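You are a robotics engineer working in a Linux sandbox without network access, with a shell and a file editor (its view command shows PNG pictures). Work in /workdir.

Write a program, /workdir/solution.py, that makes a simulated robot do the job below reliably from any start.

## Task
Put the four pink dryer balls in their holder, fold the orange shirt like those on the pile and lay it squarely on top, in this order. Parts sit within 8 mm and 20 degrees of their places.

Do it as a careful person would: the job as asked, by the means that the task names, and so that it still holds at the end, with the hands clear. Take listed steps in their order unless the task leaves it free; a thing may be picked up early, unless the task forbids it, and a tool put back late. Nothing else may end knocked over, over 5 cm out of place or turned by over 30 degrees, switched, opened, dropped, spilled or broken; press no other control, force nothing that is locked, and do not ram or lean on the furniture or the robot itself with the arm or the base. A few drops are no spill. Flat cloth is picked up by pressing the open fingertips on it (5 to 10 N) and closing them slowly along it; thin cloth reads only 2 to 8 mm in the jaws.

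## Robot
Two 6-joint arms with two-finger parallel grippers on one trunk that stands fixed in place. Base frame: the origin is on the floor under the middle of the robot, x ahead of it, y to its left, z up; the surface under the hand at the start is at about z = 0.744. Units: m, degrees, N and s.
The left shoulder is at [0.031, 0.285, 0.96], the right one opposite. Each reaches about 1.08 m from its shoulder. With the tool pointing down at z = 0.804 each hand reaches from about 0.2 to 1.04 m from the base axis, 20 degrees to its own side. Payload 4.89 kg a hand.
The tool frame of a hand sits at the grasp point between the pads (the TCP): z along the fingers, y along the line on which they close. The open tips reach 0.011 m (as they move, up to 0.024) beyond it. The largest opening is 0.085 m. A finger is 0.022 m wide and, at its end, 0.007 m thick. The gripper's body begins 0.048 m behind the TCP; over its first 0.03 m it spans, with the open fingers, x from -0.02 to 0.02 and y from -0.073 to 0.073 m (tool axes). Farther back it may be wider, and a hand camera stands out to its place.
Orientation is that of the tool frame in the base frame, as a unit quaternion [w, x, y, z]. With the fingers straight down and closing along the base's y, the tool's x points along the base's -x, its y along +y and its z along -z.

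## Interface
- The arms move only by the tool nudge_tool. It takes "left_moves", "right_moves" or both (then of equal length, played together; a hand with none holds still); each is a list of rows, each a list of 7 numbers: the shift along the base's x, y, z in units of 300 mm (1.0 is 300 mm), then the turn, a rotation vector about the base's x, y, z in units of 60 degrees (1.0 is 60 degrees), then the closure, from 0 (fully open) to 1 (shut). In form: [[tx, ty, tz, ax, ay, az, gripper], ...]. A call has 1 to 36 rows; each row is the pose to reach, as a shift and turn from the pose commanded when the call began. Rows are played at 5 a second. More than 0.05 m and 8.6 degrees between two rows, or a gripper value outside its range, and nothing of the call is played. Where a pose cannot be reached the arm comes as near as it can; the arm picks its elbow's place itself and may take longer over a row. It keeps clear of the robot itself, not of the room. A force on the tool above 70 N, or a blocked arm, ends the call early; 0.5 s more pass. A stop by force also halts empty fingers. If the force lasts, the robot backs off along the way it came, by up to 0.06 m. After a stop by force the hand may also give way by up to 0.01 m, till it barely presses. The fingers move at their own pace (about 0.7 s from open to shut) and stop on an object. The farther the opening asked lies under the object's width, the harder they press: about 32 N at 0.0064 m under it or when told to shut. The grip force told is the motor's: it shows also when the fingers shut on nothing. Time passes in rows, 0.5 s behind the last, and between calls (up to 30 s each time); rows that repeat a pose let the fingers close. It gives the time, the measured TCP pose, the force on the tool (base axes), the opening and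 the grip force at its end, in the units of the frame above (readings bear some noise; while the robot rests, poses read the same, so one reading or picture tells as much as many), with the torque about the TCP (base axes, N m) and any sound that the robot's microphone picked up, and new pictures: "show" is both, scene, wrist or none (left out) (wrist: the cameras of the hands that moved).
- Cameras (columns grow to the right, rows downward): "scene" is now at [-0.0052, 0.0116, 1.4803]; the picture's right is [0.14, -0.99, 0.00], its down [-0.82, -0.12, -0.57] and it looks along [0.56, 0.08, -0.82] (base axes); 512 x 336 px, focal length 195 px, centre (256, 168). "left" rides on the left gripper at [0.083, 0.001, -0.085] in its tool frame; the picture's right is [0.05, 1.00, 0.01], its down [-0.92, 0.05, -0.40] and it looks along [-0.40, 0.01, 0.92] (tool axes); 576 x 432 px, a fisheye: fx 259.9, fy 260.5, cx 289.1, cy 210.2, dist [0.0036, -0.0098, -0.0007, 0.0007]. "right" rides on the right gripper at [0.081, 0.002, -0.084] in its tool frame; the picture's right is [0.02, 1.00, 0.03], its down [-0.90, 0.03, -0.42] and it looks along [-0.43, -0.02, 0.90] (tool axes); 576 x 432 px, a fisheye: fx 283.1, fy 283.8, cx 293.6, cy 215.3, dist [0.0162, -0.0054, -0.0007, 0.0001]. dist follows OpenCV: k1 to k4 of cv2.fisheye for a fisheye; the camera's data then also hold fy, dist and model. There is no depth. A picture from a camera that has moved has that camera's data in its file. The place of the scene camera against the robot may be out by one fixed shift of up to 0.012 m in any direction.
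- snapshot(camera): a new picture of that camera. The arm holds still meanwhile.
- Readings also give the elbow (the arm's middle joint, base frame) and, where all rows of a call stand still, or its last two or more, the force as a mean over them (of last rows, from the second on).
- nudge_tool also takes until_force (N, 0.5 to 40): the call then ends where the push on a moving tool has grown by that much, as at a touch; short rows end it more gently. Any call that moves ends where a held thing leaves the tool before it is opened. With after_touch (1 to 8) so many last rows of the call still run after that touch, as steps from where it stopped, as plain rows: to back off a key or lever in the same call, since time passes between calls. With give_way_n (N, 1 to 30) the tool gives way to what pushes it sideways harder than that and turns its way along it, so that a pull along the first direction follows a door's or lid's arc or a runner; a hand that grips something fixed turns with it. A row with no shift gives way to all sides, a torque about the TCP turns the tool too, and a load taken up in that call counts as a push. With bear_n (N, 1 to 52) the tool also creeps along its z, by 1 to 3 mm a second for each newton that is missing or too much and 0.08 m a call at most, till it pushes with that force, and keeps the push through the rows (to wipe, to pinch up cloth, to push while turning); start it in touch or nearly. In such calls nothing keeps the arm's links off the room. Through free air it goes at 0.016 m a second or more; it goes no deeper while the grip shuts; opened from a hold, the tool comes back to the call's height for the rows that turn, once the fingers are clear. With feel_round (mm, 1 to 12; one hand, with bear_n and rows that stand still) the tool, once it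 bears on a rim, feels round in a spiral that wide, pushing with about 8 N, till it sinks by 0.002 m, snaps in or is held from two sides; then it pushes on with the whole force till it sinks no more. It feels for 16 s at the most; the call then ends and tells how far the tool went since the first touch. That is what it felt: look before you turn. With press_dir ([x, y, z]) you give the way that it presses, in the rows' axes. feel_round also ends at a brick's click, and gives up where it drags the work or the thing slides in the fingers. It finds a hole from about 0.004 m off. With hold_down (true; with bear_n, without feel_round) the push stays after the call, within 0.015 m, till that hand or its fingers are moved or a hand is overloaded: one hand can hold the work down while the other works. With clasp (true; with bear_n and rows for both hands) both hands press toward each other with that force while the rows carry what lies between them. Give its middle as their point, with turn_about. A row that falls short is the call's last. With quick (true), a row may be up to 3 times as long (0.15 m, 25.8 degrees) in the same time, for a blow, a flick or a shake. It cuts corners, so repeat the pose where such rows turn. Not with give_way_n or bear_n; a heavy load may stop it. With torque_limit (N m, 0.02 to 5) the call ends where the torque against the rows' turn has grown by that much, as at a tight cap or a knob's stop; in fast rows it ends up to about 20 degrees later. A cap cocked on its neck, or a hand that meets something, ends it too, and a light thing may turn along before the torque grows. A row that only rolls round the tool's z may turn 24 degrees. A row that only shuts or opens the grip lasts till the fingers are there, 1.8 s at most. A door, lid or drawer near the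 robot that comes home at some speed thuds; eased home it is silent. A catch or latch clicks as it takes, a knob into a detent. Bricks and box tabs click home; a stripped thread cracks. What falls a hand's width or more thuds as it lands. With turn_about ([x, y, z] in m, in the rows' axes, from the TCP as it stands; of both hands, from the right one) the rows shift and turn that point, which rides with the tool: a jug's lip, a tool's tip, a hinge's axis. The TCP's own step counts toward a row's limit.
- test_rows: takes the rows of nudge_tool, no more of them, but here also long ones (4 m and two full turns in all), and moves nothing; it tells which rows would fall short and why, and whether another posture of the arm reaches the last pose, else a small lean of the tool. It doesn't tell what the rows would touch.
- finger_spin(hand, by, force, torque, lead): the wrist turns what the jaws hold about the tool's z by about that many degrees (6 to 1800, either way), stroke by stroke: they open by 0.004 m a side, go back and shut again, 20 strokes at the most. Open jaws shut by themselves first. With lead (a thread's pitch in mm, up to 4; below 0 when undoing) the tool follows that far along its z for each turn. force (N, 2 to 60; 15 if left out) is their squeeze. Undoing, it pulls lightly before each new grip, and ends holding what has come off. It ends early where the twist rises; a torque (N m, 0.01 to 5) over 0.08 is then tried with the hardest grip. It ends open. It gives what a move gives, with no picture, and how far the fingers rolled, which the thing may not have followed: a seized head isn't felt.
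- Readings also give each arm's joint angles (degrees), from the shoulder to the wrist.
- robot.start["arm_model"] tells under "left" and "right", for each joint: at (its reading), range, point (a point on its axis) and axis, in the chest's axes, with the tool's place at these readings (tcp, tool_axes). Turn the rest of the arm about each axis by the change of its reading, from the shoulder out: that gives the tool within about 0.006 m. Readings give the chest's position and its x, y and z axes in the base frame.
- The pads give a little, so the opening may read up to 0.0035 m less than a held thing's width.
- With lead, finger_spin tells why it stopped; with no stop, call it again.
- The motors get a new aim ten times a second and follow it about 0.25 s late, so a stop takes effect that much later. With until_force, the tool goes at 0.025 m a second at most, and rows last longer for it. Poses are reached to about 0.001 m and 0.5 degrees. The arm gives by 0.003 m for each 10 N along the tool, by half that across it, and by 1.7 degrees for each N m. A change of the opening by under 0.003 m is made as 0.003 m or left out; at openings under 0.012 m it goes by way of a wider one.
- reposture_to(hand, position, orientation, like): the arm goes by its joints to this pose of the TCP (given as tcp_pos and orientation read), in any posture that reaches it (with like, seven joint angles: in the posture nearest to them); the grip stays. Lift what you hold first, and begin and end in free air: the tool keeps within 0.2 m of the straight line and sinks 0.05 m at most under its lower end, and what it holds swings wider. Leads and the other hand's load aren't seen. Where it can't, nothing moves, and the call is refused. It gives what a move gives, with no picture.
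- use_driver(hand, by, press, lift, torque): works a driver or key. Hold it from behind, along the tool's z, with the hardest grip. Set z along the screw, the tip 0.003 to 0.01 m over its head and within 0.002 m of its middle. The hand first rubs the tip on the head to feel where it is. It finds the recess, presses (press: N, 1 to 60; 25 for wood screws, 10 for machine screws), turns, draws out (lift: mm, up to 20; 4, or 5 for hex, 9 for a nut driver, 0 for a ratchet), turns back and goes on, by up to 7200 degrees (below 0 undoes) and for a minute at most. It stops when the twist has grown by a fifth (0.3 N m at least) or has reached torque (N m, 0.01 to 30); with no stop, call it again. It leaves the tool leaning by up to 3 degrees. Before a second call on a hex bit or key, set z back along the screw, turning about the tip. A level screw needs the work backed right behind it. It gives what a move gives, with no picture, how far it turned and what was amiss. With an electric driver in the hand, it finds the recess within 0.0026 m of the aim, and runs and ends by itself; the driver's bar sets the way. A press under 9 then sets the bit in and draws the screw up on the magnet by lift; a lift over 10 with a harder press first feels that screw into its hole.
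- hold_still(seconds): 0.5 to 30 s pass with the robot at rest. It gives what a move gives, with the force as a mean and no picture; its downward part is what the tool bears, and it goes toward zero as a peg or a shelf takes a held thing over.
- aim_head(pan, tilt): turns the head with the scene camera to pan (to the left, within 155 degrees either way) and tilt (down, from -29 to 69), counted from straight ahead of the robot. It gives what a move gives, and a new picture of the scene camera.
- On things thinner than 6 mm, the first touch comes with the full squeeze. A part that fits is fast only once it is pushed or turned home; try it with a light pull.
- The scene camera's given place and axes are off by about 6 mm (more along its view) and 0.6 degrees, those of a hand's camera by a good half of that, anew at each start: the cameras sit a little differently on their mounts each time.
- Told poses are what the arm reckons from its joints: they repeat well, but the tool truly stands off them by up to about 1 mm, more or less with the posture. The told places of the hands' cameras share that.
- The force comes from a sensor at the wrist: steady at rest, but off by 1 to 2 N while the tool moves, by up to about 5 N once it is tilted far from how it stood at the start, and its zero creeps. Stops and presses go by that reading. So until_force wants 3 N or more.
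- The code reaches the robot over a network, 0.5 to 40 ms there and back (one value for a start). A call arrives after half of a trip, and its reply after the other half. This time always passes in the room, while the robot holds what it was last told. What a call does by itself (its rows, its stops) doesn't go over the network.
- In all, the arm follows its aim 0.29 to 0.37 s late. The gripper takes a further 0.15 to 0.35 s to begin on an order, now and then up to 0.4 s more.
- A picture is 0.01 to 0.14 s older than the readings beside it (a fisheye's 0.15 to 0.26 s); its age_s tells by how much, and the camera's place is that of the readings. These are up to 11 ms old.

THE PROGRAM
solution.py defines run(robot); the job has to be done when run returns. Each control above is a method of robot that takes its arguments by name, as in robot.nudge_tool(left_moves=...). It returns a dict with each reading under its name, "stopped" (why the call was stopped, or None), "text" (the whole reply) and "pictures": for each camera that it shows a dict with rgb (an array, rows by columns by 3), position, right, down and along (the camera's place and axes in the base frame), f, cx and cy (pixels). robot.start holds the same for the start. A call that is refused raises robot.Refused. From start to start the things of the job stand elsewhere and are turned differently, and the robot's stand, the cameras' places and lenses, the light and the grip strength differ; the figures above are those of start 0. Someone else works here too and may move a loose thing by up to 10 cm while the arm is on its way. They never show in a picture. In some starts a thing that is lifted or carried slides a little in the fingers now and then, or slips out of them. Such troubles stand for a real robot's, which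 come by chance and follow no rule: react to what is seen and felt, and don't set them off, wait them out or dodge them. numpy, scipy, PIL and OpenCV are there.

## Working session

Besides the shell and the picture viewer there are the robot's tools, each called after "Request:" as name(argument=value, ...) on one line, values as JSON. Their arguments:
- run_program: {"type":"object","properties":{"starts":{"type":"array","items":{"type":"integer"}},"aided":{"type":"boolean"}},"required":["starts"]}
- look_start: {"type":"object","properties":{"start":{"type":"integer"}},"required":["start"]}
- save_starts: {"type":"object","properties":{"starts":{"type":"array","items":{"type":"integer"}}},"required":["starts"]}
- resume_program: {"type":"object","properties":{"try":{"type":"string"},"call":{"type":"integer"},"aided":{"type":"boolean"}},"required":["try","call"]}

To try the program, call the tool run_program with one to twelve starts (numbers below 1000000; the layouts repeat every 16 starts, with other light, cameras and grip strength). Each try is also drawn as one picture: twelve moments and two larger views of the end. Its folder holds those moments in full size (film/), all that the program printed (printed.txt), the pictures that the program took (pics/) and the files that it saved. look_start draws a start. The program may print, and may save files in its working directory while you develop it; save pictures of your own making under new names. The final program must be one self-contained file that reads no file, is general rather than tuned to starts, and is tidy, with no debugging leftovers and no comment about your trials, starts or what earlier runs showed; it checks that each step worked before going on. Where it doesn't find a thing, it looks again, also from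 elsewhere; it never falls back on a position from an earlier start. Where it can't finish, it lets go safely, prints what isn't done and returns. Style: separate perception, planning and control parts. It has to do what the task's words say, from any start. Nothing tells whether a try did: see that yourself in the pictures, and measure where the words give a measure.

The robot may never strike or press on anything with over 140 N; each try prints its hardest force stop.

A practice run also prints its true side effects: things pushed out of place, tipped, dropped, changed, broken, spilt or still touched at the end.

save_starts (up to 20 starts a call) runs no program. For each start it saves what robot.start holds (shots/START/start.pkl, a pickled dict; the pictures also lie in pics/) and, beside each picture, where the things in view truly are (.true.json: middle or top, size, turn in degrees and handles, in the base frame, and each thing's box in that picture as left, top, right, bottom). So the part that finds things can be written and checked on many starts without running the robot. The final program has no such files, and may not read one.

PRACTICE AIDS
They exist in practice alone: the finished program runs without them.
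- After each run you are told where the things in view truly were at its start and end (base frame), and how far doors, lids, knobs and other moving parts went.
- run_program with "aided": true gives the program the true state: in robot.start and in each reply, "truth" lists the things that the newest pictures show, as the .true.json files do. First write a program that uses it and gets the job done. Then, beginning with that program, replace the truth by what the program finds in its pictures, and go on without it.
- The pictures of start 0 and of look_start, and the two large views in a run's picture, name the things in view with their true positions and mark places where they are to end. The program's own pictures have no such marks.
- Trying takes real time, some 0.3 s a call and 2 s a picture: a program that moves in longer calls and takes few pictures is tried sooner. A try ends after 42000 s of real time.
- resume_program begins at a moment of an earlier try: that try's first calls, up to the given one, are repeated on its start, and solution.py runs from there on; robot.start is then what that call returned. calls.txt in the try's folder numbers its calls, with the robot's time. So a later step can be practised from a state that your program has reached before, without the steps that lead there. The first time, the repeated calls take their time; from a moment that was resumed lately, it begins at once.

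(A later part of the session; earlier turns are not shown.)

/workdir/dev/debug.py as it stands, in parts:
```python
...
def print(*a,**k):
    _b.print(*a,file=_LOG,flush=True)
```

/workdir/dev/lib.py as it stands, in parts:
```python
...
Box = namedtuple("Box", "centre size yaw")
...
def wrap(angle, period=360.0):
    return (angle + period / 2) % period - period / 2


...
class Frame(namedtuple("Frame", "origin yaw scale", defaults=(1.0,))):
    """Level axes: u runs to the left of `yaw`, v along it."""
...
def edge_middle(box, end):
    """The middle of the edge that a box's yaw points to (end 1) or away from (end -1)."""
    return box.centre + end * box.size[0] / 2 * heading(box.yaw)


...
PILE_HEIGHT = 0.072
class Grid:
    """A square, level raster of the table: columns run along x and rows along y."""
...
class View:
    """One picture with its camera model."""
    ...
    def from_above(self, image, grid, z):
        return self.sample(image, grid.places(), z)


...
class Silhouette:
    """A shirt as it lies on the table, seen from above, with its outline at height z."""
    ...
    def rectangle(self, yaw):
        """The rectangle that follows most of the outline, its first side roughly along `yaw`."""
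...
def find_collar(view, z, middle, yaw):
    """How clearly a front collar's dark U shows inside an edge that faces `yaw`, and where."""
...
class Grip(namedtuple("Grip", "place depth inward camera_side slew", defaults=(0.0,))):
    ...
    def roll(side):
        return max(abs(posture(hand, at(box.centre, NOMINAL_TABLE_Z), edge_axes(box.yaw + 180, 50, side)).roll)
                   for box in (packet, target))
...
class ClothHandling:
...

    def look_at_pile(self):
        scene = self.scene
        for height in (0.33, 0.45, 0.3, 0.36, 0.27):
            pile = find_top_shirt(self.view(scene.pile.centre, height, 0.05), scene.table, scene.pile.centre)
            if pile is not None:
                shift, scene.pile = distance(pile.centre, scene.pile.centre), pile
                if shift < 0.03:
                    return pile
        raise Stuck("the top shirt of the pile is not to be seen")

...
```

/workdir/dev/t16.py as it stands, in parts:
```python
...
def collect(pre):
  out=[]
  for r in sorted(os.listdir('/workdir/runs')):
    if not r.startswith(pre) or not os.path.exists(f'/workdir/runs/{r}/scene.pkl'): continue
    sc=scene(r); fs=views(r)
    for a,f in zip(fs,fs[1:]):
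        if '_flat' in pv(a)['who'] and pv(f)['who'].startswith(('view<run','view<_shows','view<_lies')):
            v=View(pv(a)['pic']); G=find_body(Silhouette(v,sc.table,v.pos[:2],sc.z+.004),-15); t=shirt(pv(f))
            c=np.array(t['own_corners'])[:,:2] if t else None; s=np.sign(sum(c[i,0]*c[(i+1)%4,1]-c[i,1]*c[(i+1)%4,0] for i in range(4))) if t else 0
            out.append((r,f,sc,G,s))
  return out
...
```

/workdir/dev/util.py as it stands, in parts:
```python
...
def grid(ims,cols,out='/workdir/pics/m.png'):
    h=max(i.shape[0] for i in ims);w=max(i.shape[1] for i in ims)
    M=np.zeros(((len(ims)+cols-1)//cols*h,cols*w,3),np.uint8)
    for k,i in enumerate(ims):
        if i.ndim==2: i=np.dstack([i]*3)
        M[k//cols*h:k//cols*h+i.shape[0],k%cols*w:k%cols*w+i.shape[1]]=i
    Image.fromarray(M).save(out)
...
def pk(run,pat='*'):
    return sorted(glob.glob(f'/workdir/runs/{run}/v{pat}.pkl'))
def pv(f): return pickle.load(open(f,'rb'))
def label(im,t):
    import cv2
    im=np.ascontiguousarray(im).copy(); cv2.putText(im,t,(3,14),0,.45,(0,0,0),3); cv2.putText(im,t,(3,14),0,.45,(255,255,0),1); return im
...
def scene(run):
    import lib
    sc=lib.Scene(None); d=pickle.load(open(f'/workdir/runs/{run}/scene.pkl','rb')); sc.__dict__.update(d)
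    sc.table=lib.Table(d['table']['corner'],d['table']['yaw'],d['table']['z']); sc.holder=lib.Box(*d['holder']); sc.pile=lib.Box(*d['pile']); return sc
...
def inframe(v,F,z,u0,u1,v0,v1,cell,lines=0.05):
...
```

```bash
cd /workdir/dev; cat src/10_percept.py src/12_percept_shirt.py
```

```text
# ======================================================================================
# Perception
# ======================================================================================

# hue from, hue to, least saturation, least value
COLOURS = {
    "pink": (295, 356, 0.33, 0.10),
    "teal": (150, 200, 0.42, 0.05),
    "orange": (0, 48, 0.42, 0.07),
    "green": (70, 150, 0.25, 0.08),
}
BALL_RADIUS = 0.025
HOLDER_HEIGHT = 0.026
PILE_HEIGHT = 0.072


class Grid:
    """A square, level raster of the table: columns run along x and rows along y."""

    def __init__(self, centre, half, cell):
        self.cell = cell
        self.count = int(round(2 * half / cell))
        self.origin = np.asarray(centre[:2], float) - half

    def places(self):
        steps = np.arange(self.count)
        return self.to_base(np.stack(np.meshgrid(steps, steps), -1))

    def to_base(self, cells):
        return self.origin + np.asarray(cells, float) * self.cell

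    def to_cells(self, places):
        return (np.asarray(places, float) - self.origin) / self.cell

    def sample(self, image, places):
        cells = np.clip(np.round(self.to_cells(places)).astype(int), 0, self.count - 1)
        return image[cells[..., 1], cells[..., 0]]

    def disc(self, diameter):
        size = int(diameter / self.cell) | 1
        return cv2.getStructuringElement(cv2.MORPH_ELLIPSE, (size, size))


class View:
    """One picture with its camera model."""

    def __init__(self, picture):
        self.rgb = np.ascontiguousarray(picture["rgb"], np.uint8)
        self.pos = np.array(picture["position"], float)
        self.axes = np.array([picture["right"], picture["down"], picture["along"]], float)
        self.focal = np.array([picture["f"], picture.get("fy", picture["f"])], float)
        self.middle = np.array([picture["cx"], picture["cy"]], float)
        self.fisheye = picture.get("model") == "fisheye"
        self.dist = np.array(picture["dist"], float) if self.fisheye else None
        self.hsv = cv2.cvtColor(self._balanced(), cv2.COLOR_RGB2HSV)
        self.light = np.log(self.rgb.sum(2, dtype=np.float32) + 20)

    def _balanced(self):
        """The picture with its colour cast removed; pale, bright surfaces count as white."""
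        image = cv2.GaussianBlur(self.rgb, (0, 0), 0.7).astype(np.float32) / 255
        pixels = image[::4, ::4].reshape(-1, 3)
        top = pixels.max(1)
        pale = pixels[(top > 0.5 * np.percentile(top, 95)) & (pixels.min(1) > 0.58 * top)]
        if len(pale) > 200:
            cast = np.median(pale / pale.mean(1, keepdims=True), axis=0)
            image = image / cast.astype(np.float32)
        return image

    def _bend(self, angle):
        k, square = self.dist, angle * angle
        return angle * (1 + square * (k[0] + square * (k[1] + square * (k[2] + square * k[3]))))

    def project(self, points):
        local = (np.asarray(points, float) - self.pos) @ self.axes.T
        if self.fisheye:
            radius = np.hypot(local[..., 0], local[..., 1]) + 1e-12
            scale = self._bend(np.minimum(np.arctan2(radius, local[..., 2]), 1.6)) / radius
        else:
            scale = 1 / np.maximum(local[..., 2], 1e-3)
        return local[..., :2] * scale[..., None] * self.focal + self.middle

    def rays(self, pixels):
        plane = (np.asarray(pixels, float) - self.middle) / self.focal
        radius = np.linalg.norm(plane, axis=-1) + 1e-12
        angle = radius if self.fisheye else np.arctan(radius)
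        if self.fisheye:
            for _ in range(6):
                angle = angle + radius - self._bend(angle)
        across = plane * (np.sin(angle) / radius)[..., None]
        return np.concatenate([across, np.cos(angle)[..., None]], -1) @ self.axes

    def colour(self, name):
        low, high, saturation, value = COLOURS[name]
        hue, sat, val = cv2.split(self.hsv)
        found = (hue >= low) & (hue <= high) & (sat >= saturation) & (val >= value)
        if name == "orange":
            found |= (self.rgb[..., 0] > 248) & (hue > 15) & (hue < 66) & (sat > 0.22)
        return found.astype(np.float32)

    def sample(self, image, places, z):
        """`image` as it falls on a raster of places at height z."""
        pixels = self.project(np.dstack([places, np.full(places.shape[:2], z)]))
        return cv2.remap(image, pixels.astype(np.float32), None, cv2.INTER_LINEAR)

    def from_above(self, image, grid, z):
        return self.sample(image, grid.places(), z)


def outlines(mask):
    """Outer outlines of a mask's blobs, the largest first."""
    found, _ = cv2.findContours(mask.astype(np.uint8), cv2.RETR_EXTERNAL, cv2.CHAIN_APPROX_NONE)
    return sorted(found, key=cv2.contourArea, reverse=True)


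def find_balls(view, grid, table_z):
    """Middles of the pink balls."""
    mask = view.from_above(view.colour("pink"), grid, table_z + BALL_RADIUS)
    disc = grid.disc(1.7 * BALL_RADIUS).astype(np.float32)
    filled = cv2.filter2D(mask, -1, disc / disc.sum())
    score = cv2.GaussianBlur(filled, (0, 0), 0.005 / grid.cell)
    places, balls = grid.places(), []
    while score.max() > 0.45 and len(balls) < 8:
        peak = places[np.unravel_index(score.argmax(), score.shape)]
        away = np.linalg.norm(places - peak, axis=-1)
        weight = mask * (away < 1.15 * BALL_RADIUS)
        balls.append((places * weight[..., None]).sum((0, 1)) / weight.sum())
        score[away < 1.6 * BALL_RADIUS] = 0
    return balls


def find_block(view, grid, silhouette, levels, sides):
    """Footprint of an upright, square block: what its silhouette covers on all `levels`."""
    silhouette = cv2.medianBlur(silhouette, 3)
    footprint = np.ones((grid.count, grid.count), np.uint8)
    for z in levels:
        mask = (view.from_above(silhouette, grid, z) > 0.5).astype(np.uint8)
        mask = cv2.morphologyEx(mask, cv2.MORPH_CLOSE, grid.disc(0.012))
        hulls = np.zeros_like(mask)
        for outline in outlines(mask)[:6]:
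            cv2.fillConvexPoly(hulls, cv2.convexHull(outline), 1)
        footprint &= hulls
    for outline in outlines(footprint):
        centre, size, yaw = cv2.minAreaRect(outline)
        full = cv2.contourArea(outline) > 0.8 * size[0] * size[1]
        size = (np.array(size) + 0.5) * grid.cell
        if full and sides[0] < size.min() and size.max() < min(sides[1], 1.25 * size.min()):
            return Box(grid.to_base(centre), size, yaw)
    return None


def find_holder(view, grid, table_z):
    """The teal holder; the deep shade round balls in its cells belongs to it."""
    teal = view.colour("teal")
    _, labels = cv2.connectedComponents(((view.hsv[..., 2] < 0.16) & (teal == 0)).astype(np.uint8))
    fingers = np.isin(labels, np.append(labels[-1], 0))
    shade = cv2.dilate(cv2.medianBlur(teal, 3), np.ones((25, 25))) * ~fingers
    return find_block(view, grid, np.maximum(teal, shade), (table_z + 0.002, table_z + HOLDER_HEIGHT),
                      (0.095, 0.16))


def find_pile(view, grid, table_z):
    """The top shirt of the pile."""
    levels = (table_z + PILE_HEIGHT - 0.016, table_z + PILE_HEIGHT - 0.004)
    return find_block(view, grid, view.colour("green"), levels, (0.14, 0.24))


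class Table:
    """The table's top: a corner at its near left, its height and the way it is turned."""

    LENGTH = 1.38
    DEPTH = 0.72

    def __init__(self, corner, yaw, z):
        self.corner, self.yaw, self.z = corner, yaw, z
        self.inward = heading(yaw)
        self.rightward = -left_of(self.inward)

    def depth_of(self, places):
        return (np.asarray(places)[..., :2] - self.corner) @ self.inward

    def margin(self, places):
        """How far places lie inside the top's edges."""
        deep = self.depth_of(places)
        aside = (np.asarray(places)[..., :2] - self.corner) @ self.rightward
        return np.minimum(np.minimum(deep, self.DEPTH - deep), np.minimum(aside, self.LENGTH - aside))


def find_table(views, table_z, things):
    """The near and left edges: the strongest dark-to-bright lines outside the things on it."""
    grid = Grid(np.mean(things, axis=0), 1.1, 0.004)
    slopes = np.zeros((grid.count, grid.count, 2), np.float32)
    for view in views:
        plain = view.from_above(view.rgb.min(2).astype(np.float32), grid, table_z)
        light = cv2.GaussianBlur(np.log(plain + 25), (0, 0), 1.0)
        slope = np.dstack([cv2.Sobel(light, cv2.CV_32F, 1, 0), cv2.Sobel(light, cv2.CV_32F, 0, 1)])
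        slopes += slope / np.maximum(np.linalg.norm(slope, axis=-1, keepdims=True), 1.2)

    def strongest(anchor, inward, offsets, span):
        places = anchor + offsets[:, None, None] * inward + span[None, :, None] * left_of(inward)
        slope = grid.sample(slopes, places)
        score = np.maximum(slope @ inward - 3 * np.abs(slope @ left_of(inward)), 0).mean(1)
        return score.max(), anchor + offsets[score.argmax()] * inward

    middle, near = np.mean(things, axis=0), []
    for yaw in np.arange(-45, 45.1, 0.5):
        first = ((things - middle) @ heading(yaw)).min()
        near.append((*strongest(middle, heading(yaw), first - np.arange(0.02, 0.4, 0.004),
                                np.arange(-0.5, 0.7, 0.015)), yaw))
    near_score, on_near, yaw = max(near, key=lambda line: line[0])
    rightward = -left_of(heading(yaw))
    first = ((things - middle) @ rightward).min()
    left_score, corner = strongest(on_near, rightward, first - np.arange(0.1, 0.65, 0.004),
                                   np.arange(0.02, 0.6, 0.01))
    return Table(corner, yaw, table_z) if min(near_score, left_score) > 0.15 else None


def find_heap(view, grid, table_z):
    """Middle of the orange shirt, however it lies."""
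    bright = view.colour("orange") * (view.hsv[..., 1] > 0.58) * (view.hsv[..., 2] > 0.3)
    mask = (view.from_above(bright, grid, table_z + 0.03) > 0.5).astype(np.uint8)
    mask = cv2.morphologyEx(mask, cv2.MORPH_CLOSE, grid.disc(0.02))
    mask = cv2.morphologyEx(mask, cv2.MORPH_OPEN, grid.disc(0.06))
    pale = view.from_above((view.hsv[..., 1] < 0.3).astype(np.float32), grid, table_z + 0.03)
    for outline in outlines(mask):
        blob = cv2.drawContours(np.zeros_like(mask), [outline], -1, 1, -1)
        around = cv2.dilate(blob, grid.disc(0.1)) > cv2.dilate(blob, grid.disc(0.04))
        if 0.01 < blob.sum() * grid.cell ** 2 < 0.2 and pale[around].mean() > 0.55:
            return grid.places()[blob > 0].mean(0)
    return None


def holder_in_place(view, holder, table_z):
    """Whether the part of the holder that a close view shows lies where it is expected."""
    grid = Grid(holder.centre, 0.2, 0.002)
    seen = grid.places()[view.from_above(view.colour("teal"), grid, table_z + HOLDER_HEIGHT) > 0.5]
    foot = view.pos[:2] + (seen - view.pos[:2]) * (view.pos[2] - table_z) / (view.pos[2] - table_z - HOLDER_HEIGHT)
    outside = np.minimum(box_distance(holder, seen), box_distance(holder, foot))
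    return len(seen) > 300 and np.mean(outside > 0.008) < 0.04


# The shirt's own axes: u runs across it from its middle, v from the armpits toward the hem.
NECK_POINT = np.array([0.048, -0.177])
CUFF = np.array([0.395, -0.04])
ARMPIT = np.array([0.157, 0.0])
WAIST = np.array([0.135, 0.105])
HEM_CORNER = np.array([0.123, 0.195])
CLEAR_NECKLINE = 0.6


class Silhouette:
    """A shirt as it lies on the table, seen from above, with its outline at height z."""

    def __init__(self, view, table, centre, z, colour="orange"):
        self.view, self.table, self.z = view, table, z
        self.grid = grid = Grid(centre, 0.55, 0.002)
        cloth = view.from_above(view.colour(colour), grid, z) > 0.5
        mask = (cloth & (table.margin(grid.places()) > 0.003)).astype(np.uint8)
        found = outlines(cv2.morphologyEx(mask, cv2.MORPH_OPEN, grid.disc(0.006)))
        self.mask = cv2.drawContours(np.zeros_like(mask), found[:1], -1, 1, -1)
        self.area = self.mask.sum() * grid.cell ** 2
        self.places = grid.places()[self.mask > 0]
        self.outline = grid.to_base(found[0][:, 0]) if found else np.zeros((0, 2))
        inside = cv2.distanceTransform(self.mask, cv2.DIST_L2, 5)
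        outside = cv2.distanceTransform(1 - self.mask, cv2.DIST_L2, 5)
        self.depths = (inside - outside - (self.mask - 0.5)) * grid.cell

    def depth(self, places):
        """How far places lie inside the outline."""
        cells = self.grid.to_cells(np.atleast_2d(places))
        return map_coordinates(self.depths, [cells[..., 1], cells[..., 0]], order=1, mode="nearest")

    def outermost(self, way, inset, near=None, radius=np.inf):
        """The place farthest along `way` of those that lie `inset` inside the outline."""
        places = self.places[self.depth(self.places) >= inset]
        merit = places @ unit(way)
        if near is not None:
            merit -= 10 * np.maximum(np.linalg.norm(places - near, axis=1) - radius, 0)
        return places[merit > merit.max() - 0.002].mean(0)

    def fit(self, edges, frame):
        """Adjust `frame` till `edges` lie on the outline; also tells the share of them that does."""
        def misses(state):
            return np.append(self.depth(Frame(state[:2], *state[2:]).to_base(edges)), 0.06 * (state[3] - 1))

        found = least_squares(misses, [*frame.origin, frame.yaw, frame.scale], loss="cauchy",
                              f_scale=0.005, x_scale=[0.01, 0.01, 4.0, 0.05])
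        return Frame(found.x[:2], wrap(found.x[2]), found.x[3]), np.mean(np.abs(found.fun) < 0.01)

    def rectangle(self, yaw):
        """The rectangle that follows most of the outline, its first side roughly along `yaw`."""
        frame = Frame(self.places.mean(0), yaw + wrap(cv2.minAreaRect(self.outline.astype(np.float32))[2] - yaw, 90))
        size = np.sqrt(12) * frame.to_local(self.places).std(0)[::-1]
        found = least_squares(lambda state: box_distance(Box(state[:2], state[2:4], state[4]), self.outline),
                              [*frame.origin, *size, frame.yaw], loss="soft_l1", f_scale=0.004,
                              x_scale=[0.01, 0.01, 0.01, 0.01, 4.0]).x
        return Box(found[:2], found[2:4] + self.grid.cell, found[4])

    def span(self, frame, v_from, v_to):
        """How far the outline reaches to the left and to the right between two lines across it."""
        local = frame.to_local(self.outline)
        across = local[(local[:, 1] > v_from) & (local[:, 1] < v_to), 0]
        if not len(across):
            raise Setback("the shirt is not where it was laid")
        return {"left": across.max(), "right": across.min()}

    def far_end(self, anchor, among=True):
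        """A place just inside the end that is farthest from `anchor`, and the way inward."""
        away = np.linalg.norm(self.places - anchor, axis=1) * among
        end = self.places[away.argmax()]
        near_end = np.linalg.norm(self.places - end, axis=1) < 0.08
        tip = self.places[near_end & (away > away.max() - 0.04)].mean(0)
        inner = self.places[np.linalg.norm(self.places - tip, axis=1) < 0.07].mean(0)
        return tip, yaw_of(inner - tip)


def find_hem(shape, yaw):
    """The shirt's axes, by a hem that lies roughly toward `yaw`; None if there is no such hem."""
    edges = along(mirrored([WAIST, HEM_CORNER]), 0.01)
    guesses = []
    for index in range(0, len(shape.outline) if shape.area > 0.02 else 0, 4):
        facing = yaw_of(left_of(shape.outline[index] - shape.outline[index - 70]))
        if abs(wrap(facing - yaw)) < 50:
            guesses.append(Frame(shape.outline[index - 35] - HEM_CORNER[1] * heading(facing), facing))
    guesses.sort(key=lambda frame: np.minimum(np.abs(shape.depth(frame.to_base(edges))), 0.025).sum())
    fits = [shape.fit(edges, frame) for frame in guesses[:3]]
    fits = [(share, frame) for frame, share in fits if share > 0.75 and 0.85 < frame.scale < 1.12]
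    return max(fits, key=lambda fit: fit[0])[1] if fits else None


def hem_lies_free(shape, frame):
    """Whether both corners of the hem stand out of the outline, with bare table beside them."""
    corners = mirrored([HEM_CORNER])
    return shape.depth(frame.to_base(corners)).min() > -0.025 and shape.depth(
        frame.to_base(corners * [1.35, 0.9])).max() < -0.015


def find_neck(shape, frame):
    """The middle between the collar's two points; None unless both stand out of the outline."""
    us, vs = np.arange(-0.11, 0.11, 0.002), np.arange(-0.07, -0.22, -0.0005)
    inside = shape.depth(frame.to_base(np.stack(np.meshgrid(us, vs), -1))) > 0
    top = vs[inside.cumprod(0).sum(0) - 1]
    prominence = (np.roll(top, 9) + np.roll(top, -9)) / 2 - top
    pairs = [(a, a + span) for span in range(38, 55) for a in range(9, len(us) - 9 - span)
             if abs(top[a] - top[a + span]) < 0.025 and 0.002 < top[a + span // 2] - top[[a, a + span]].mean() < 0.02]
    pair = list(max(pairs, key=lambda ends: prominence[list(ends)].min(), default=()))
    if not pair or prominence[pair].min() < 0.003:
        return None
    return frame.to_base([us[pair].mean(), top[pair].mean()])


def find_body(shape, yaw):
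    """The shirt's axes by hem and collar; None unless it lies out straight between them."""
    hem = find_hem(shape, yaw)
    top = hem and find_neck(shape, hem)
    if top is None:
        return None
    bottom = hem.to_base([0, HEM_CORNER[1]])
    scale = distance(top, bottom) / (HEM_CORNER[1] - NECK_POINT[1])
    frame = Frame(bottom + scale * HEM_CORNER[1] * unit(top - bottom), yaw_of(bottom - top), scale)
    return frame if abs(wrap(frame.yaw - hem.yaw)) < 9 else None


def find_hem_corner(shape, frame, side, inset):
    return shape.outermost([side, 1] @ frame.axes, inset, frame.to_base(HEM_CORNER * [side, 1]), 0.06)


def find_body_hold(shape, room, bearing):
    """A place on the shirt's body toward `bearing`, away from other things; None if there is none."""
    offsets = shape.places - shape.places.mean(0)
    usable = (shape.depth(shape.places) > 0.018) & (room(shape.places) > 0.07)
    merit = offsets @ heading(bearing) - 3 * np.maximum(np.linalg.norm(offsets, axis=1) - 0.13, 0)
    return shape.places[usable][merit[usable].argmax()] if usable.any() else None


def find_cuff(shape, frame, side):
    """A place just inside the end of a sleeve, and the way inward from it."""
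    return shape.far_end(frame.to_base([0, 0.1]), side * frame.to_local(shape.places)[:, 0] > 0.03)


def sleeve_spread(shape, frame, side):
    """Whether a sleeve lies out to its side up to the cuff."""
    cuff = find_cuff(shape, frame, side)[0]
    reach, v = frame.to_local(cuff) * [side, 1]
    return (reach > CUFF[0] - 0.06 or shape.table.margin(cuff) < 0.035) and -0.085 < v - CUFF[1] < 0.06


def sleeve_turned_under(shape, frame, side):
    """Whether a trailing sleeve comes out from under its shoulder, whose edge then shades it."""
    us, vs = np.meshgrid(np.arange(0.085, 0.19, 0.002), np.arange(-0.16, -0.085, 0.001))
    darkest = 0.0
    for slope in np.arange(-0.2, 0.9, 0.1):
        lines = frame.to_base(np.dstack([side * us, vs + slope * (us - 0.135)]))
        before, on, after = (shape.view.sample(shape.view.light, lines + offset * frame.axes[1], shape.table.z + 0.008)
                             for offset in (0.005, 0.0, -0.007))
        on_sleeve = (shape.depth(lines - 0.012 * frame.axes[1]) > 0.004) & (shape.depth(lines - 0.035 * frame.axes[1]) > 0)
        for shade, inside in zip(cv2.blur(0.75 * before + 0.25 * after - on, (3, 1)), on_sleeve):
            if inside.sum() >= 10:
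                darkest = max(darkest, np.sort(shade[inside])[inside.sum() // 4])
    return darkest > 0.065


def find_sleeve_end(shape, frame, side):
    """A place to pinch near the outer end of a spread sleeve, short of a cuff that lies bent."""
    local = frame.to_local(shape.places[shape.table.margin(shape.places) > 0.01]) * [side, 1]
    u = local[:, 0].max() - 0.032
    end, forearm = (local[np.abs(local[:, 0] - line) < 0.003, 1] for line in (u, u - 0.04))
    play = max(np.ptp(end) / 2 - 0.022, 0)
    return frame.to_base([side * u, np.clip(forearm.mean(), end.mean() - play, end.mean() + play)])


def find_collar(view, z, middle, yaw):
    """How clearly a front collar's dark U shows inside an edge that faces `yaw`, and where."""
    light = cv2.GaussianBlur(view.light, (0, 0), 0.7)
    angles = np.radians(np.arange(-55, 56, 5))
    depths = np.array([0.04, 0.043, 0.046, 0.052, 0.055, 0.058])[:, None]
    arcs = np.dstack([(depths + 0.007) * np.sin(angles), -depths * np.cos(angles)])
    options = []
    for place in Frame(middle, yaw).to_base(Grid((0.0, -0.008), 0.024, 0.003).places().reshape(-1, 2)):
        rings = view.sample(light, Frame(place, yaw).to_base(arcs), z)
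        options.append((np.percentile(rings[3:].mean(0) - rings[:3].mean(0), 30), place))
    return max(options, key=lambda option: option[0])


def find_neckline(view, z, frame, width, depths):
    """How clearly the front neckline's thin arch shows, from 0 to 1, and its lowest point.

    That point is given in `frame`, whose origin is on the shirt's top edge; it is sought
    within `width` of the middle and between two `depths`.
    """
    cell = 0.0007
    local = np.stack(np.meshgrid(np.arange(-0.08, 0.08, cell), np.arange(0.0, 0.15, cell)), -1)
    light = cv2.GaussianBlur(view.sample(view.light, frame.to_base(local), z), (0, 0), 1.0)
    seams = np.minimum(cv2.morphologyEx(light, cv2.MORPH_BLACKHAT, np.ones((7, 1))) / 0.05, 1)
    sought = (np.abs(local[..., 0]) < width) & (local[..., 1] > depths[0]) & (local[..., 1] < depths[1])
    scores = []
    for radius, slope in product((0.02, 0.025, 0.03, 0.036, 0.043), (-0.12, 0.0, 0.12)):
        us = np.linspace(-1, 1, 41) * min(radius, 0.03)
        arch = np.round(np.c_[us, slope * us - us ** 2 / (2 * radius)] / cell + 50).astype(np.int32)
        kernel = cv2.polylines(np.zeros((101, 101), np.float32), [arch], False, 1)
        scores.append(cv2.filter2D(seams, -1, kernel / kernel.sum())[sought])
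    scores = np.max(scores, axis=0)
    return scores.max(), local[sought][scores.argmax()]


def shows_front(view, table, frame):
    """Whether the flat shirt lies with the deep side of its collar up."""
    top = Frame(frame.to_base([0, NECK_POINT[1]]), frame.yaw)
    return find_neckline(view, table.z + 0.004, top, 0.012, (0.042, 0.075))[0] > CLEAR_NECKLINE


def fold_flaw(shape, packet, pile):
    """What keeps the folded shirt from being like those on the pile; None if nothing does."""
    if np.abs(packet.size - pile.size).max() > 0.025:
        return "the folded shirt is not of the size of those on the pile"
    if np.percentile(box_distance(packet, shape.outline), 99) > 0.014:
        return "something sticks out of the folded shirt"
    top = Frame(edge_middle(packet, 1), packet.yaw + 180)
    if find_neckline(shape.view, shape.z + 0.016, top, 0.025, (0.025, 0.07))[0] < CLEAR_NECKLINE:
        return "the collar does not show in the middle on top"
    return None


def stack_flaw(shape, packet, pile):
    """What keeps the shirt from lying neatly on the pile; None if nothing does."""
    beyond = np.abs(Frame(pile.centre, pile.yaw).to_local(packet.centre))[::-1] + np.abs(packet.size - pile.size) / 2
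    if beyond.max() > 0.022 or abs(wrap(packet.yaw - pile.yaw)) > 10:
        return "the shirt does not lie squarely on the pile"
    return fold_flaw(shape, packet, pile)


def find_top_shirt(view, table, near):
    """The pile's top shirt in a view from above, its yaw toward its collar; None if it isn't clear."""
    shape = Silhouette(view, table, near, table.z + PILE_HEIGHT - 0.012, "green")
    if not 0.02 < shape.area < 0.05:
        return None
    box = shape.rectangle(0.0)
    turned = [Box(box.centre, np.roll(box.size, k), wrap(box.yaw + 90 * k)) for k in range(4)]
    contrasts = [find_collar(view, table.z + PILE_HEIGHT, edge_middle(box, 1), box.yaw)[0] for box in turned]
    second, first = np.sort(contrasts)[-2:]
    return turned[np.argmax(contrasts)] if first > second + 0.04 else None


def hanging_length(view, hand_pos):
    """How far the shirt hangs below a hand, judged on the upright plane through that hand."""
    across = at(left_of(unit(hand_pos[:2] - view.pos[:2])), 0)
    drops, sides = np.arange(0, 0.9, 0.004), np.arange(-0.16, 0.16, 0.004)
    pixels = view.project(hand_pos - drops[:, None, None] * UP + sides[None, :, None] * across)
    mask = cv2.remap(view.colour("orange"), pixels.astype(np.float32), None, cv2.INTER_LINEAR) > 0.5
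    mask = cv2.morphologyEx(mask.astype(np.uint8), cv2.MORPH_OPEN, np.ones((4, 4)))
    found = outlines(mask)
    return drops[found[0][:, 0, 1].max()] if found else 0.0
```

```bash
cd /workdir/dev; cat util.py; ls ../runs/024_start74 ../runs/024_start74/pics | tail -60
```

```text
import json,numpy as np,pickle
from PIL import Image
def load(path):
    path=path.replace('.png','')
    d=json.load(open(path+'.json')); d['rgb']=np.array(Image.open(path+'.png').convert('RGB')); return d
def truth(s):
    T={}
    for c in ['scene','left','right']:
        for t in json.load(open(f'/workdir/shots/{s}/pics/000_{c}.true.json'))['things']: T[(t['name'],tuple(t['centre']))]=t
    return list(T.values())
def start(s): return pickle.load(open(f'/workdir/shots/{s}/start.pkl','rb'))
def grid(ims,cols,out='/workdir/pics/m.png'):
    h=max(i.shape[0] for i in ims);w=max(i.shape[1] for i in ims)
    M=np.zeros(((len(ims)+cols-1)//cols*h,cols*w,3),np.uint8)
    for k,i in enumerate(ims):
        if i.ndim==2: i=np.dstack([i]*3)
        M[k//cols*h:k//cols*h+i.shape[0],k%cols*w:k%cols*w+i.shape[1]]=i
    Image.fromarray(M).save(out)
import glob
def pk(run,pat='*'):
    return sorted(glob.glob(f'/workdir/runs/{run}/v{pat}.pkl'))
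def pv(f): return pickle.load(open(f,'rb'))
def label(im,t):
    import cv2
    im=np.ascontiguousarray(im).copy(); cv2.putText(im,t,(3,14),0,.45,(0,0,0),3); cv2.putText(im,t,(3,14),0,.45,(255,255,0),1); return im
def up(im): return np.ascontiguousarray(np.swapaxes(im,0,1)[::-1,::-1])
def scene(run):
    import lib
    sc=lib.Scene(None); d=pickle.load(open(f'/workdir/runs/{run}/scene.pkl','rb')); sc.__dict__.update(d)
    sc.table=lib.Table(d['table']['corner'],d['table']['yaw'],d['table']['z']); sc.holder=lib.Box(*d['holder']); sc.pile=lib.Box(*d['pile']); return sc
def shirt(d):
    r=[t for t in d['truth'] or [] if 'orange' in t['name']]; return r[0] if r else None
def inframe(v,F,z,u0,u1,v0,v1,cell,lines=0.05):
    "picture in the shirt's axes: hem up, +u left"
    import cv2
    U,V=np.meshgrid(np.arange(u1,u0,-cell),np.arange(v1,v0,-cell)); P=F._replace(scale=1).to_base(np.dstack([U,V]))
    im=cv2.remap(v.rgb,v.project(np.dstack([P,np.full(U.shape,z)])).astype(np.float32),None,cv2.INTER_CUBIC)
    im=np.clip(im*(225/max(np.percentile(im[...,0],60),40)),0,255).astype(np.uint8)
    px=lambda p:np.round((np.array([u1,v1])-p)/cell).astype(int)
    if lines:
        for a in np.arange(-.5,.5,lines):
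            for b in np.arange(-.5,.5,lines): cv2.circle(im,tuple(px(np.array([a,b])).tolist()),2 if abs(a)<1e-6 or abs(b)<1e-6 else 1,(0,0,255),-1)
    return im,px
def views(r): return [f for f in pk(r) if 'scene' not in f and pv(f)['who'].startswith('view<')]
000_scene.json
000_scene.png
002_scene.json
002_scene.png
003_left.json
003_left.png
004_right.json
004_right.png
010_right.json
010_right.png
013_right.json
013_right.png
019_right.json
019_right.png
021_right.json
021_right.png
027_right.json
027_right.png
029_right.json
029_right.png
031_right.json
031_right.png
038_right.json
038_right.png
040_right.json
040_right.png
046_right.json
046_right.png
048_right.json
048_right.png
050_right.json
050_right.png
057_right.json
057_right.png
059_right.json
059_right.png
065_right.json
065_right.png
067_right.json
067_right.png
070_right.json
070_right.png
076_right.json
076_right.png
078_right.json
078_right.png
084_right.json
084_right.png
086_right.json
086_right.png
088_right.json
088_right.png
091_right.json
091_right.png
093_right.json
093_right.png
095_right.json
095_right.png
097_right.json
097_right.png
```

```bash
cd /workdir/dev; cat src/20_plan.py; cat build.py; cat exp/pre.py
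```

```text
# ======================================================================================
# Planning
# ======================================================================================

ARM_BASE = {hand: np.array([0.06, 0.42 * SIDE[hand], 0.96]) for hand in HANDS}
UPPER_ARM, FOREARM, WRIST_LINK, HAND_LENGTH = 0.425, 0.392, 0.1, 0.242
SHOULDER_OFFSET, WRIST_OFFSET = 0.138, 0.134
SELF_CLEARANCE, HEAD_CLEARANCE, ARM_CLEARANCE, TRUNK_FRONT = 0.022, 0.03, 0.035, 0.17
BEARABLE_STRAIN = 0.008

# The neck and the head as spheres (x, y, z, radius).
HEAD_SPHERES = np.array([(-0.08, 0.0, z, 0.035) for z in np.linspace(0.9, 1.3, 7)] + [(-0.1, 0.0, 1.5, 0.13)])
# The spheres that cover the links of an arm, as (share of the way along the link, radius).
LINK_SPHERES = [np.array(spheres) for spheres in (
    [(0.0, 0.066), (0.5, 0.066), (1.0, 0.066)],                                   # column
    [(0.06, 0.083), (0.3, 0.052), (0.45, 0.052), (0.6, 0.052), (0.91, 0.112)],    # upper arm
    [(0.0, 0.075)] + [(share, 0.05) for share in np.linspace(0.2, 1, 8)],         # forearm
    [(0.33, 0.049), (0.67, 0.049)],                                               # wrist's offset
    [(0.0, 0.047), (0.5, 0.046), (1.0, 0.046)],                                   # wrist's link
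    [(-0.08, 0.042), (0.2, 0.043), (0.4, 0.043), (0.65, 0.06), (1.0, 0.02)],      # hand
    [(1.0, 0.036)])]                                                              # camera

Posture = namedtuple("Posture", "stretch pitch swing roll inner wrist knuckle")


def posture(hand, pos, rot):
    """Elbow-up solution of an arm: shoulder-to-wrist distance, wrist angles and wrist places."""
    knuckle = pos - HAND_LENGTH * rot[:, 2]
    offset = knuckle - ARM_BASE[hand]
    radius = max(np.hypot(offset[0], offset[1]), WRIST_OFFSET + 1e-6)
    ahead = at(heading(yaw_of(offset) + SIDE[hand] * np.degrees(np.arcsin(WRIST_OFFSET / radius))), 0)
    across = at(left_of(ahead), 0)
    forward, sideways, upward = rot[:, 2] @ ahead, rot[:, 2] @ across, rot[2, 2]
    link = unit(forward * UP - upward * ahead)
    wrist = knuckle - WRIST_LINK * link
    out, height = (wrist - ARM_BASE[hand]) @ ahead, wrist[2] - ARM_BASE[hand][2]
    stretch = np.hypot(out, height) * np.sign(out)
    bend = (stretch ** 2 + FOREARM ** 2 - UPPER_ARM ** 2) / (2 * abs(stretch) * FOREARM + 1e-9)
    forearm = 90 - yaw_of((out, height)) + np.degrees(np.arccos(np.clip(bend, -1, 1)))
    return Posture(stretch, forearm + yaw_of((-upward, forward)),
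                   np.degrees(np.arcsin(np.clip(sideways, -1, 1))),
                   yaw_of((-link @ rot[:, 0], link @ rot[:, 1])), -SIDE[hand] * across, wrist, knuckle)


def reaches(hand, pos, rot, spare=0.015):
    arm = posture(hand, pos, rot)
    return (0.17 < arm.stretch < UPPER_ARM + FOREARM - spare and arm.pitch < 265
            and abs(arm.swing) < 70 and abs(arm.roll) < 165)


def link_spheres(hand, pose, arm):
    """For each link of an arm, the spheres (x, y, z, radius) that cover it."""
    base, forearm_end = ARM_BASE[hand], arm.wrist - WRIST_OFFSET * arm.inner
    chord = unit(forearm_end - base)
    out = min((arm.stretch ** 2 + UPPER_ARM ** 2 - FOREARM ** 2) / (2 * abs(arm.stretch) + 1e-9), UPPER_ARM)
    upper_arm = out * chord + np.sqrt(UPPER_ARM ** 2 - out ** 2) * unit(UP - chord[2] * chord)
    shoulder = base + SHOULDER_OFFSET * arm.inner
    links = ((base - 0.16 * UP, base), (shoulder, shoulder + upper_arm), (base + upper_arm, forearm_end),
             (forearm_end, arm.wrist), (arm.wrist, arm.knuckle), (arm.knuckle, pose.pos),
             (pose.pos, pose.pos + pose.rot @ [0.07, 0.0, -0.1]))
    return [np.hstack([start + spheres[:, :1] * (end - start), spheres[:, 1:]])
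            for (start, end), spheres in zip(links, LINK_SPHERES)]


def arm_spheres(hand, pose):
    return np.vstack(link_spheres(hand, pose, posture(hand, pose.pos, pose.rot)))


def clearance(spheres, others):
    return (cdist(spheres[:, :3], others[:, :3]) - spheres[:, 3:] - others[:, 3]).min()


def strain(hand, pose, ground):
    """Zero where an arm takes a pose freely; `ground(places, radii)` is the height of what lies below."""
    arm = posture(hand, pose.pos, pose.rot)
    on_hand = pose.pos + np.array([(0.088, 0, -0.09), (0, 0.068, -0.055), (0, -0.068, -0.055)]) @ pose.rot.T
    bulges = np.array([arm.wrist, arm.wrist - WRIST_OFFSET * arm.inner, arm.knuckle, *on_hand])
    radii = np.array([0.085, 0.065, 0.07, 0.04, 0.006, 0.006])
    links = link_spheres(hand, pose, arm)
    root, end = np.vstack(links[:2]), np.vstack(links[4:])
    return max(0.0, (ground(bulges, radii) + radii - bulges[:, 2]).max(),
               arm.stretch + 0.015 - UPPER_ARM - FOREARM, 0.2 - arm.stretch, (arm.pitch - 260) / 500,
               (abs(arm.swing) - 66) / 500, (abs(arm.roll) - 165) / 500, SELF_CLEARANCE - clearance(root, end),
               HEAD_CLEARANCE - clearance(root, HEAD_SPHERES),
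               np.minimum(TRUNK_FRONT - end[:, 0], 0.5 - np.abs(end[:, 1])).max())


def clash(*arms):
    """Zero where arms, given as spheres, keep clear of each other."""
    return max(0.0, ARM_CLEARANCE - clearance(*arms)) if len(arms) == 2 else 0.0


def joint_strain(poses, ground):
    """Zero where the hands take their poses freely at the same time."""
    return max(clash(*(arm_spheres(*item) for item in poses.items())),
               *(strain(*item, ground) for item in poses.items()))


def easiest(hand, poses, ground):
    """The first of some poses that the arm takes freely, or else the least strained one."""
    tried = []
    for pose in poses:
        tried.append((strain(hand, pose, ground), pose))
        if tried[-1][0] == 0:
            break
    return min(tried, key=lambda option: option[0])[1]


def cheapest(options, surcharge):
    """The best of some (cost, option), with a `surcharge(option)` worked out only where it matters."""
    best = np.inf, None
    for cost, option in sorted(options, key=lambda entry: entry[0]):
        if cost >= best[0]:
            break
        best = min(best, (cost + surcharge(option), option), key=lambda entry: entry[0])
    return best


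def in_step(paths):
    """Turns a path for each hand into steps that the hands take together."""
    return [dict(zip(paths, poses)) for poses in zip(*paths.values())]


def outward_yaw(hand, place):
    """The way an arm points when its hand is over a place."""
    offset = np.asarray(place[:2]) - ARM_BASE[hand][:2]
    ratio = WRIST_OFFSET / max(np.linalg.norm(offset), 0.2)
    return yaw_of(offset) + SIDE[hand] * np.degrees(np.arcsin(ratio))


def viewpoint(hand, target, height, yaw=None, slant=0.12, spare=0):
    """A pose that puts the hand's camera as nearly over `target` as the arm allows.

    `spare` degrees more of the picture are kept for what lies on the near side of it.
    """
    yaw = outward_yaw(hand, target) if yaw is None else yaw
    for back in np.arange(slant * height, 0.6, 0.02):
        angle = np.degrees(np.arctan2(back, height))
        for lean in np.arange(min(max(angle - 20, 0), angle - spare), angle - spare + 1, 5):
            rot = tool_axes(yaw, lean)
            pos = target + at(-back * heading(yaw), height) - rot @ [0.082, 0.0, -0.085]
            if reaches(hand, pos, rot):
                return Pose(pos, rot)
    return Pose(target + height * UP, tool_axes(yaw))


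def holder_cells(holder):
    reach = (holder.size.mean() - 0.004) / 4 * np.sqrt(2)
    return [holder.centre + reach * heading(holder.yaw + 45 + 90 * k) for k in range(4)]


def best_orientation(hand, pos, cost_of_yaw, most_lean):
    """The cheapest orientation with level jaws that reaches `pos` and the air above it."""
    best, least = None, np.inf
    outward = outward_yaw(hand, pos)
    for yaw in outward + np.arange(-90, 91, 7.5):
        for lean in np.arange(0, most_lean + 1, 5):
            rot = tool_axes(yaw, lean)
            if reaches(hand, pos, rot) and reaches(hand, pos + 0.06 * UP, rot):
                cost = cost_of_yaw(yaw) + lean / 30 + abs(yaw - outward) / 150
                if cost < least:
                    best, least = rot, cost
                break
    return best


def plan_ball_grasp(hand, ball, room):
    """Orientation whose open fingers stay clear; `room` tells the free distance at places."""
    def crowding(yaw):
        spots = ball[:2] + np.outer([-0.065, -0.045, 0.045, 0.065], left_of(heading(yaw)))
        return max(0.0, 0.035 - room(spots).min()) / 0.01
    return best_orientation(hand, ball, crowding, 30)


def plan_ball_release(hand, cell, holder):
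    """Orientation that puts the fingers in a cell's corners, between its neighbours."""
    return best_orientation(hand, cell, lambda yaw: (wrap(yaw - holder.yaw - 45, 90) / 35) ** 2, 55)


import glob,sys,os
os.chdir('/workdir/dev')
def lib(): return ''.join(open(f).read() for f in sorted(glob.glob('src/*.py')))
if __name__=='__main__':
    s=lib(); open('lib.py','w').write(s)
    if len(sys.argv)>1:
        if sys.argv[1]=='final': s=s.rstrip()+'\n'
        else:
            import time; s+=f'\n_DEADLINE={time.time()+60*float(os.environ.get("MIN",60))}\n'+open('debug.py').read()
            for a in sys.argv[1:]:
                if a!='dbg': s+='\n'+open(f'exp/{a}.py').read()
        compile(s,'s','exec'); open('../solution.py','w').write(s)
import os
START=int(os.getcwd().split('start')[-1].split('_')[0]) if 'start' in os.getcwd() else -1
def _save(sc): _pickle.dump({k:(v.__dict__ if k=='table' else tuple(v) if isinstance(v,Box) else v) for k,v in sc.__dict__.items() if k!='rig'},open('scene.pkl','wb'))
def _restore(rig,run):
    sc=Scene(rig); d=_pickle.load(open(f'/workdir/runs/{run}/scene.pkl','rb')); sc.__dict__.update(d)
    sc.table=Table(d['table']['corner'],d['table']['yaw'],d['table']['z']); sc.holder=Box(*d['holder']); sc.pile=Box(*d['pile']); return sc
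def _begin(robot):
    robot=_Spy(robot); rig=Rig(robot); sc=Scene(rig)
    sc.survey(); BallStowing(rig,sc).run(); _save(sc); print('BALLS DONE',robot.n); return robot,rig,sc
def _mirror(P):
    P=np.array(P,float); return np.vstack([P,P[::-1]*[-1,1]])
```

```bash
cd /workdir/dev; cat > t21.py <<'E'
"collar of the pile's top shirt in all look_at_pile views"
import sys,os,glob; from util import *; from lib import *
ims=[]
for r in sorted(glob.glob('/workdir/runs/0*_start*')):
    r=os.path.basename(r)
    if not os.path.exists(f'/workdir/runs/{r}/scene.pkl'): continue
    try: sc=scene(r)
    except Exception: continue
    fs=[f for f in pk(r) if 'scene' not in f and 'look_at_pile' in pv(f)['who']]
    for f in fs[:2]:
        v=View(pv(f)); t=sc.table
        shape=Silhouette(v,t,sc.pile.centre,t.z+PILE_HEIGHT-.012,'green')
        if not .02<shape.area<.05: print(r,'area',shape.area); continue
        box=shape.rectangle(0.)
        turned=[Box(box.centre,np.roll(box.size,k),wrap(box.yaw+90*k)) for k in range(4)]
        c=[find_collar(v,t.z+PILE_HEIGHT,edge_middle(b,1),b.yaw)[0] for b in turned]
        g=v.from_above(v.rgb,Grid(box.centre,.05,.002),t.z+PILE_HEIGHT).mean((0,1))
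        s=np.sort(c)
        if s[-1]-s[-2]<.09: print(r,os.path.basename(f),np.round(c,3),'yaw',round(turned[np.argmax(c)].yaw),g.round()); ims.append(label(inframe(v,Frame(box.centre,turned[np.argmax(c)].yaw),t.z+PILE_HEIGHT,-.11,.11,-.11,.11,.0007,0)[0],r))
print(len(ims)); grid(ims[:12],4)
E
python3 t21.py
```

```text
Traceback (most recent call last):
  File "/workdir/dev/t21.py", line 11, in <module>
    v=View(pv(f)); t=sc.table
  File "/workdir/dev/lib.py", line 190, in __init__
    self.rgb = np.ascontiguousarray(picture["rgb"], np.uint8)
                                    ~~~~~~~^^^^^^^
KeyError: 'rgb'
```

View /workdir/runs/024_start74/pics/088_right.png

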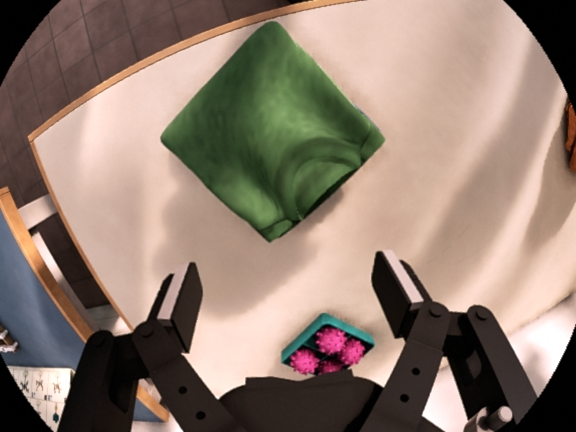

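```bash
cd /workdir/dev; python3 - <<'E'
from util import *
d=pv(pk('024_start74')[-1]); print(d.keys(), d['who'])
E
cat debug.py | head -80
```

```text
dict_keys(['pic', 'truth', 'who']) view<look_at_pile<fold_and_stack
# ---- development logging (not part of the final program)
import time as _time, pickle as _pickle, sys as _sys
_T0=_time.time()
class _Spy:
    def __init__(s,r):
        s._r=r; s.n=0; s.start=r.start; s.Refused=r.Refused; s.truth=r.start.get('truth'); s.t=r.start.get('t',0); s.log=[]; s.shirt=None; s.cpu=_time.process_time()
    def __getattr__(s,name):
        f=getattr(s._r,name)
        def g(**kw):
            cpu=_time.process_time()-s.cpu
            if _time.time()>_DEADLINE: raise SystemExit('development deadline')
            r=f(**kw); s.n+=1
            fr=_sys._getframe(1); who=[]
            while fr and len(who)<3:
                if fr.f_code.co_name not in('_play','move','<genexpr>','<listcomp>','look','travel','_go','g'): who.append(fr.f_code.co_name)
                fr=fr.f_back
            who='<'.join(who)
            if 't' in r:
                hs=[h for h in HANDS if h+'_moves' in kw]
                print(f"[{s.n}] {who} rows={len(kw[hs[0]+'_moves']) if hs else name}{'q' if kw.get('quick') else ''} dt={r['t']-s.t:.1f} t={r['t']:.1f} real={_time.time()-_T0:.0f}"+(f" cpu={cpu:.1f}" if cpu>.15 else ''),
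                      *[f"{h[0]}:{np.round(r[h+'_tcp_pos'],3).tolist()} F{r[h+'_wrist_force']} g{r[h+'_finger_gap']*1000:.1f}".replace(', ',',') for h in hs], 'STOP '+str(r['stopped']) if r['stopped'] else '',flush=True)
                extra=[l for l in r['text'].split('\n') if not l.startswith(('t:','left_','right_','chest','head pan','left joints','right joints'))]
                if extra: print('     TEXT',' | '.join(extra)[:400])
                s.t=r['t']
            if r.get('truth'):
                s.truth=r['truth']
                for t in s.truth:
                    if 'orange' in t['name']: s.shirt=t
            for c,p in (r.get('pictures') or {}).items():
                _pickle.dump({'pic':p,'truth':r.get('truth'),'who':who},open(f'v{s.n:03d}_{c}.pkl','wb'))
            s.cpu=_time.process_time()
            return r
        return g
def _shirt(robot,tag=''):
    robot.snapshot(camera='scene'); t=robot.shirt
    if t: print('   SHIRT',tag,robot.n,{k:t.get(k) for k in('centre','top_z','own_corners','neck','lies_open')},flush=True)
    return t
import builtins as _b
_LOG=open('log.txt','w')
def print(*a,**k):
    _b.print(*a,file=_LOG,flush=True)
```

```bash
cd /workdir/dev; sed -i "s/View(pv(f))/View(pv(f)['pic'])/" t21.py; python3 t21.py
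```

```text
011_start6 v075_right.pkl [0.223 0.127 0.028 0.162] yaw 19 [102. 128.  61.]
011_start6 v137_right.pkl [0.226 0.132 0.038 0.162] yaw 19 [102. 128.  62.]
015_start55 v139_right.pkl [0.129 0.002 0.006 0.212] yaw -54 [57. 77. 40.]
024_start74 v075_right.pkl [0.22  0.233 0.127 0.135] yaw 120 [74. 97. 58.]
024_start74 v077_right.pkl [0.231 0.219 0.099 0.136] yaw 31 [72. 95. 57.]
5
```

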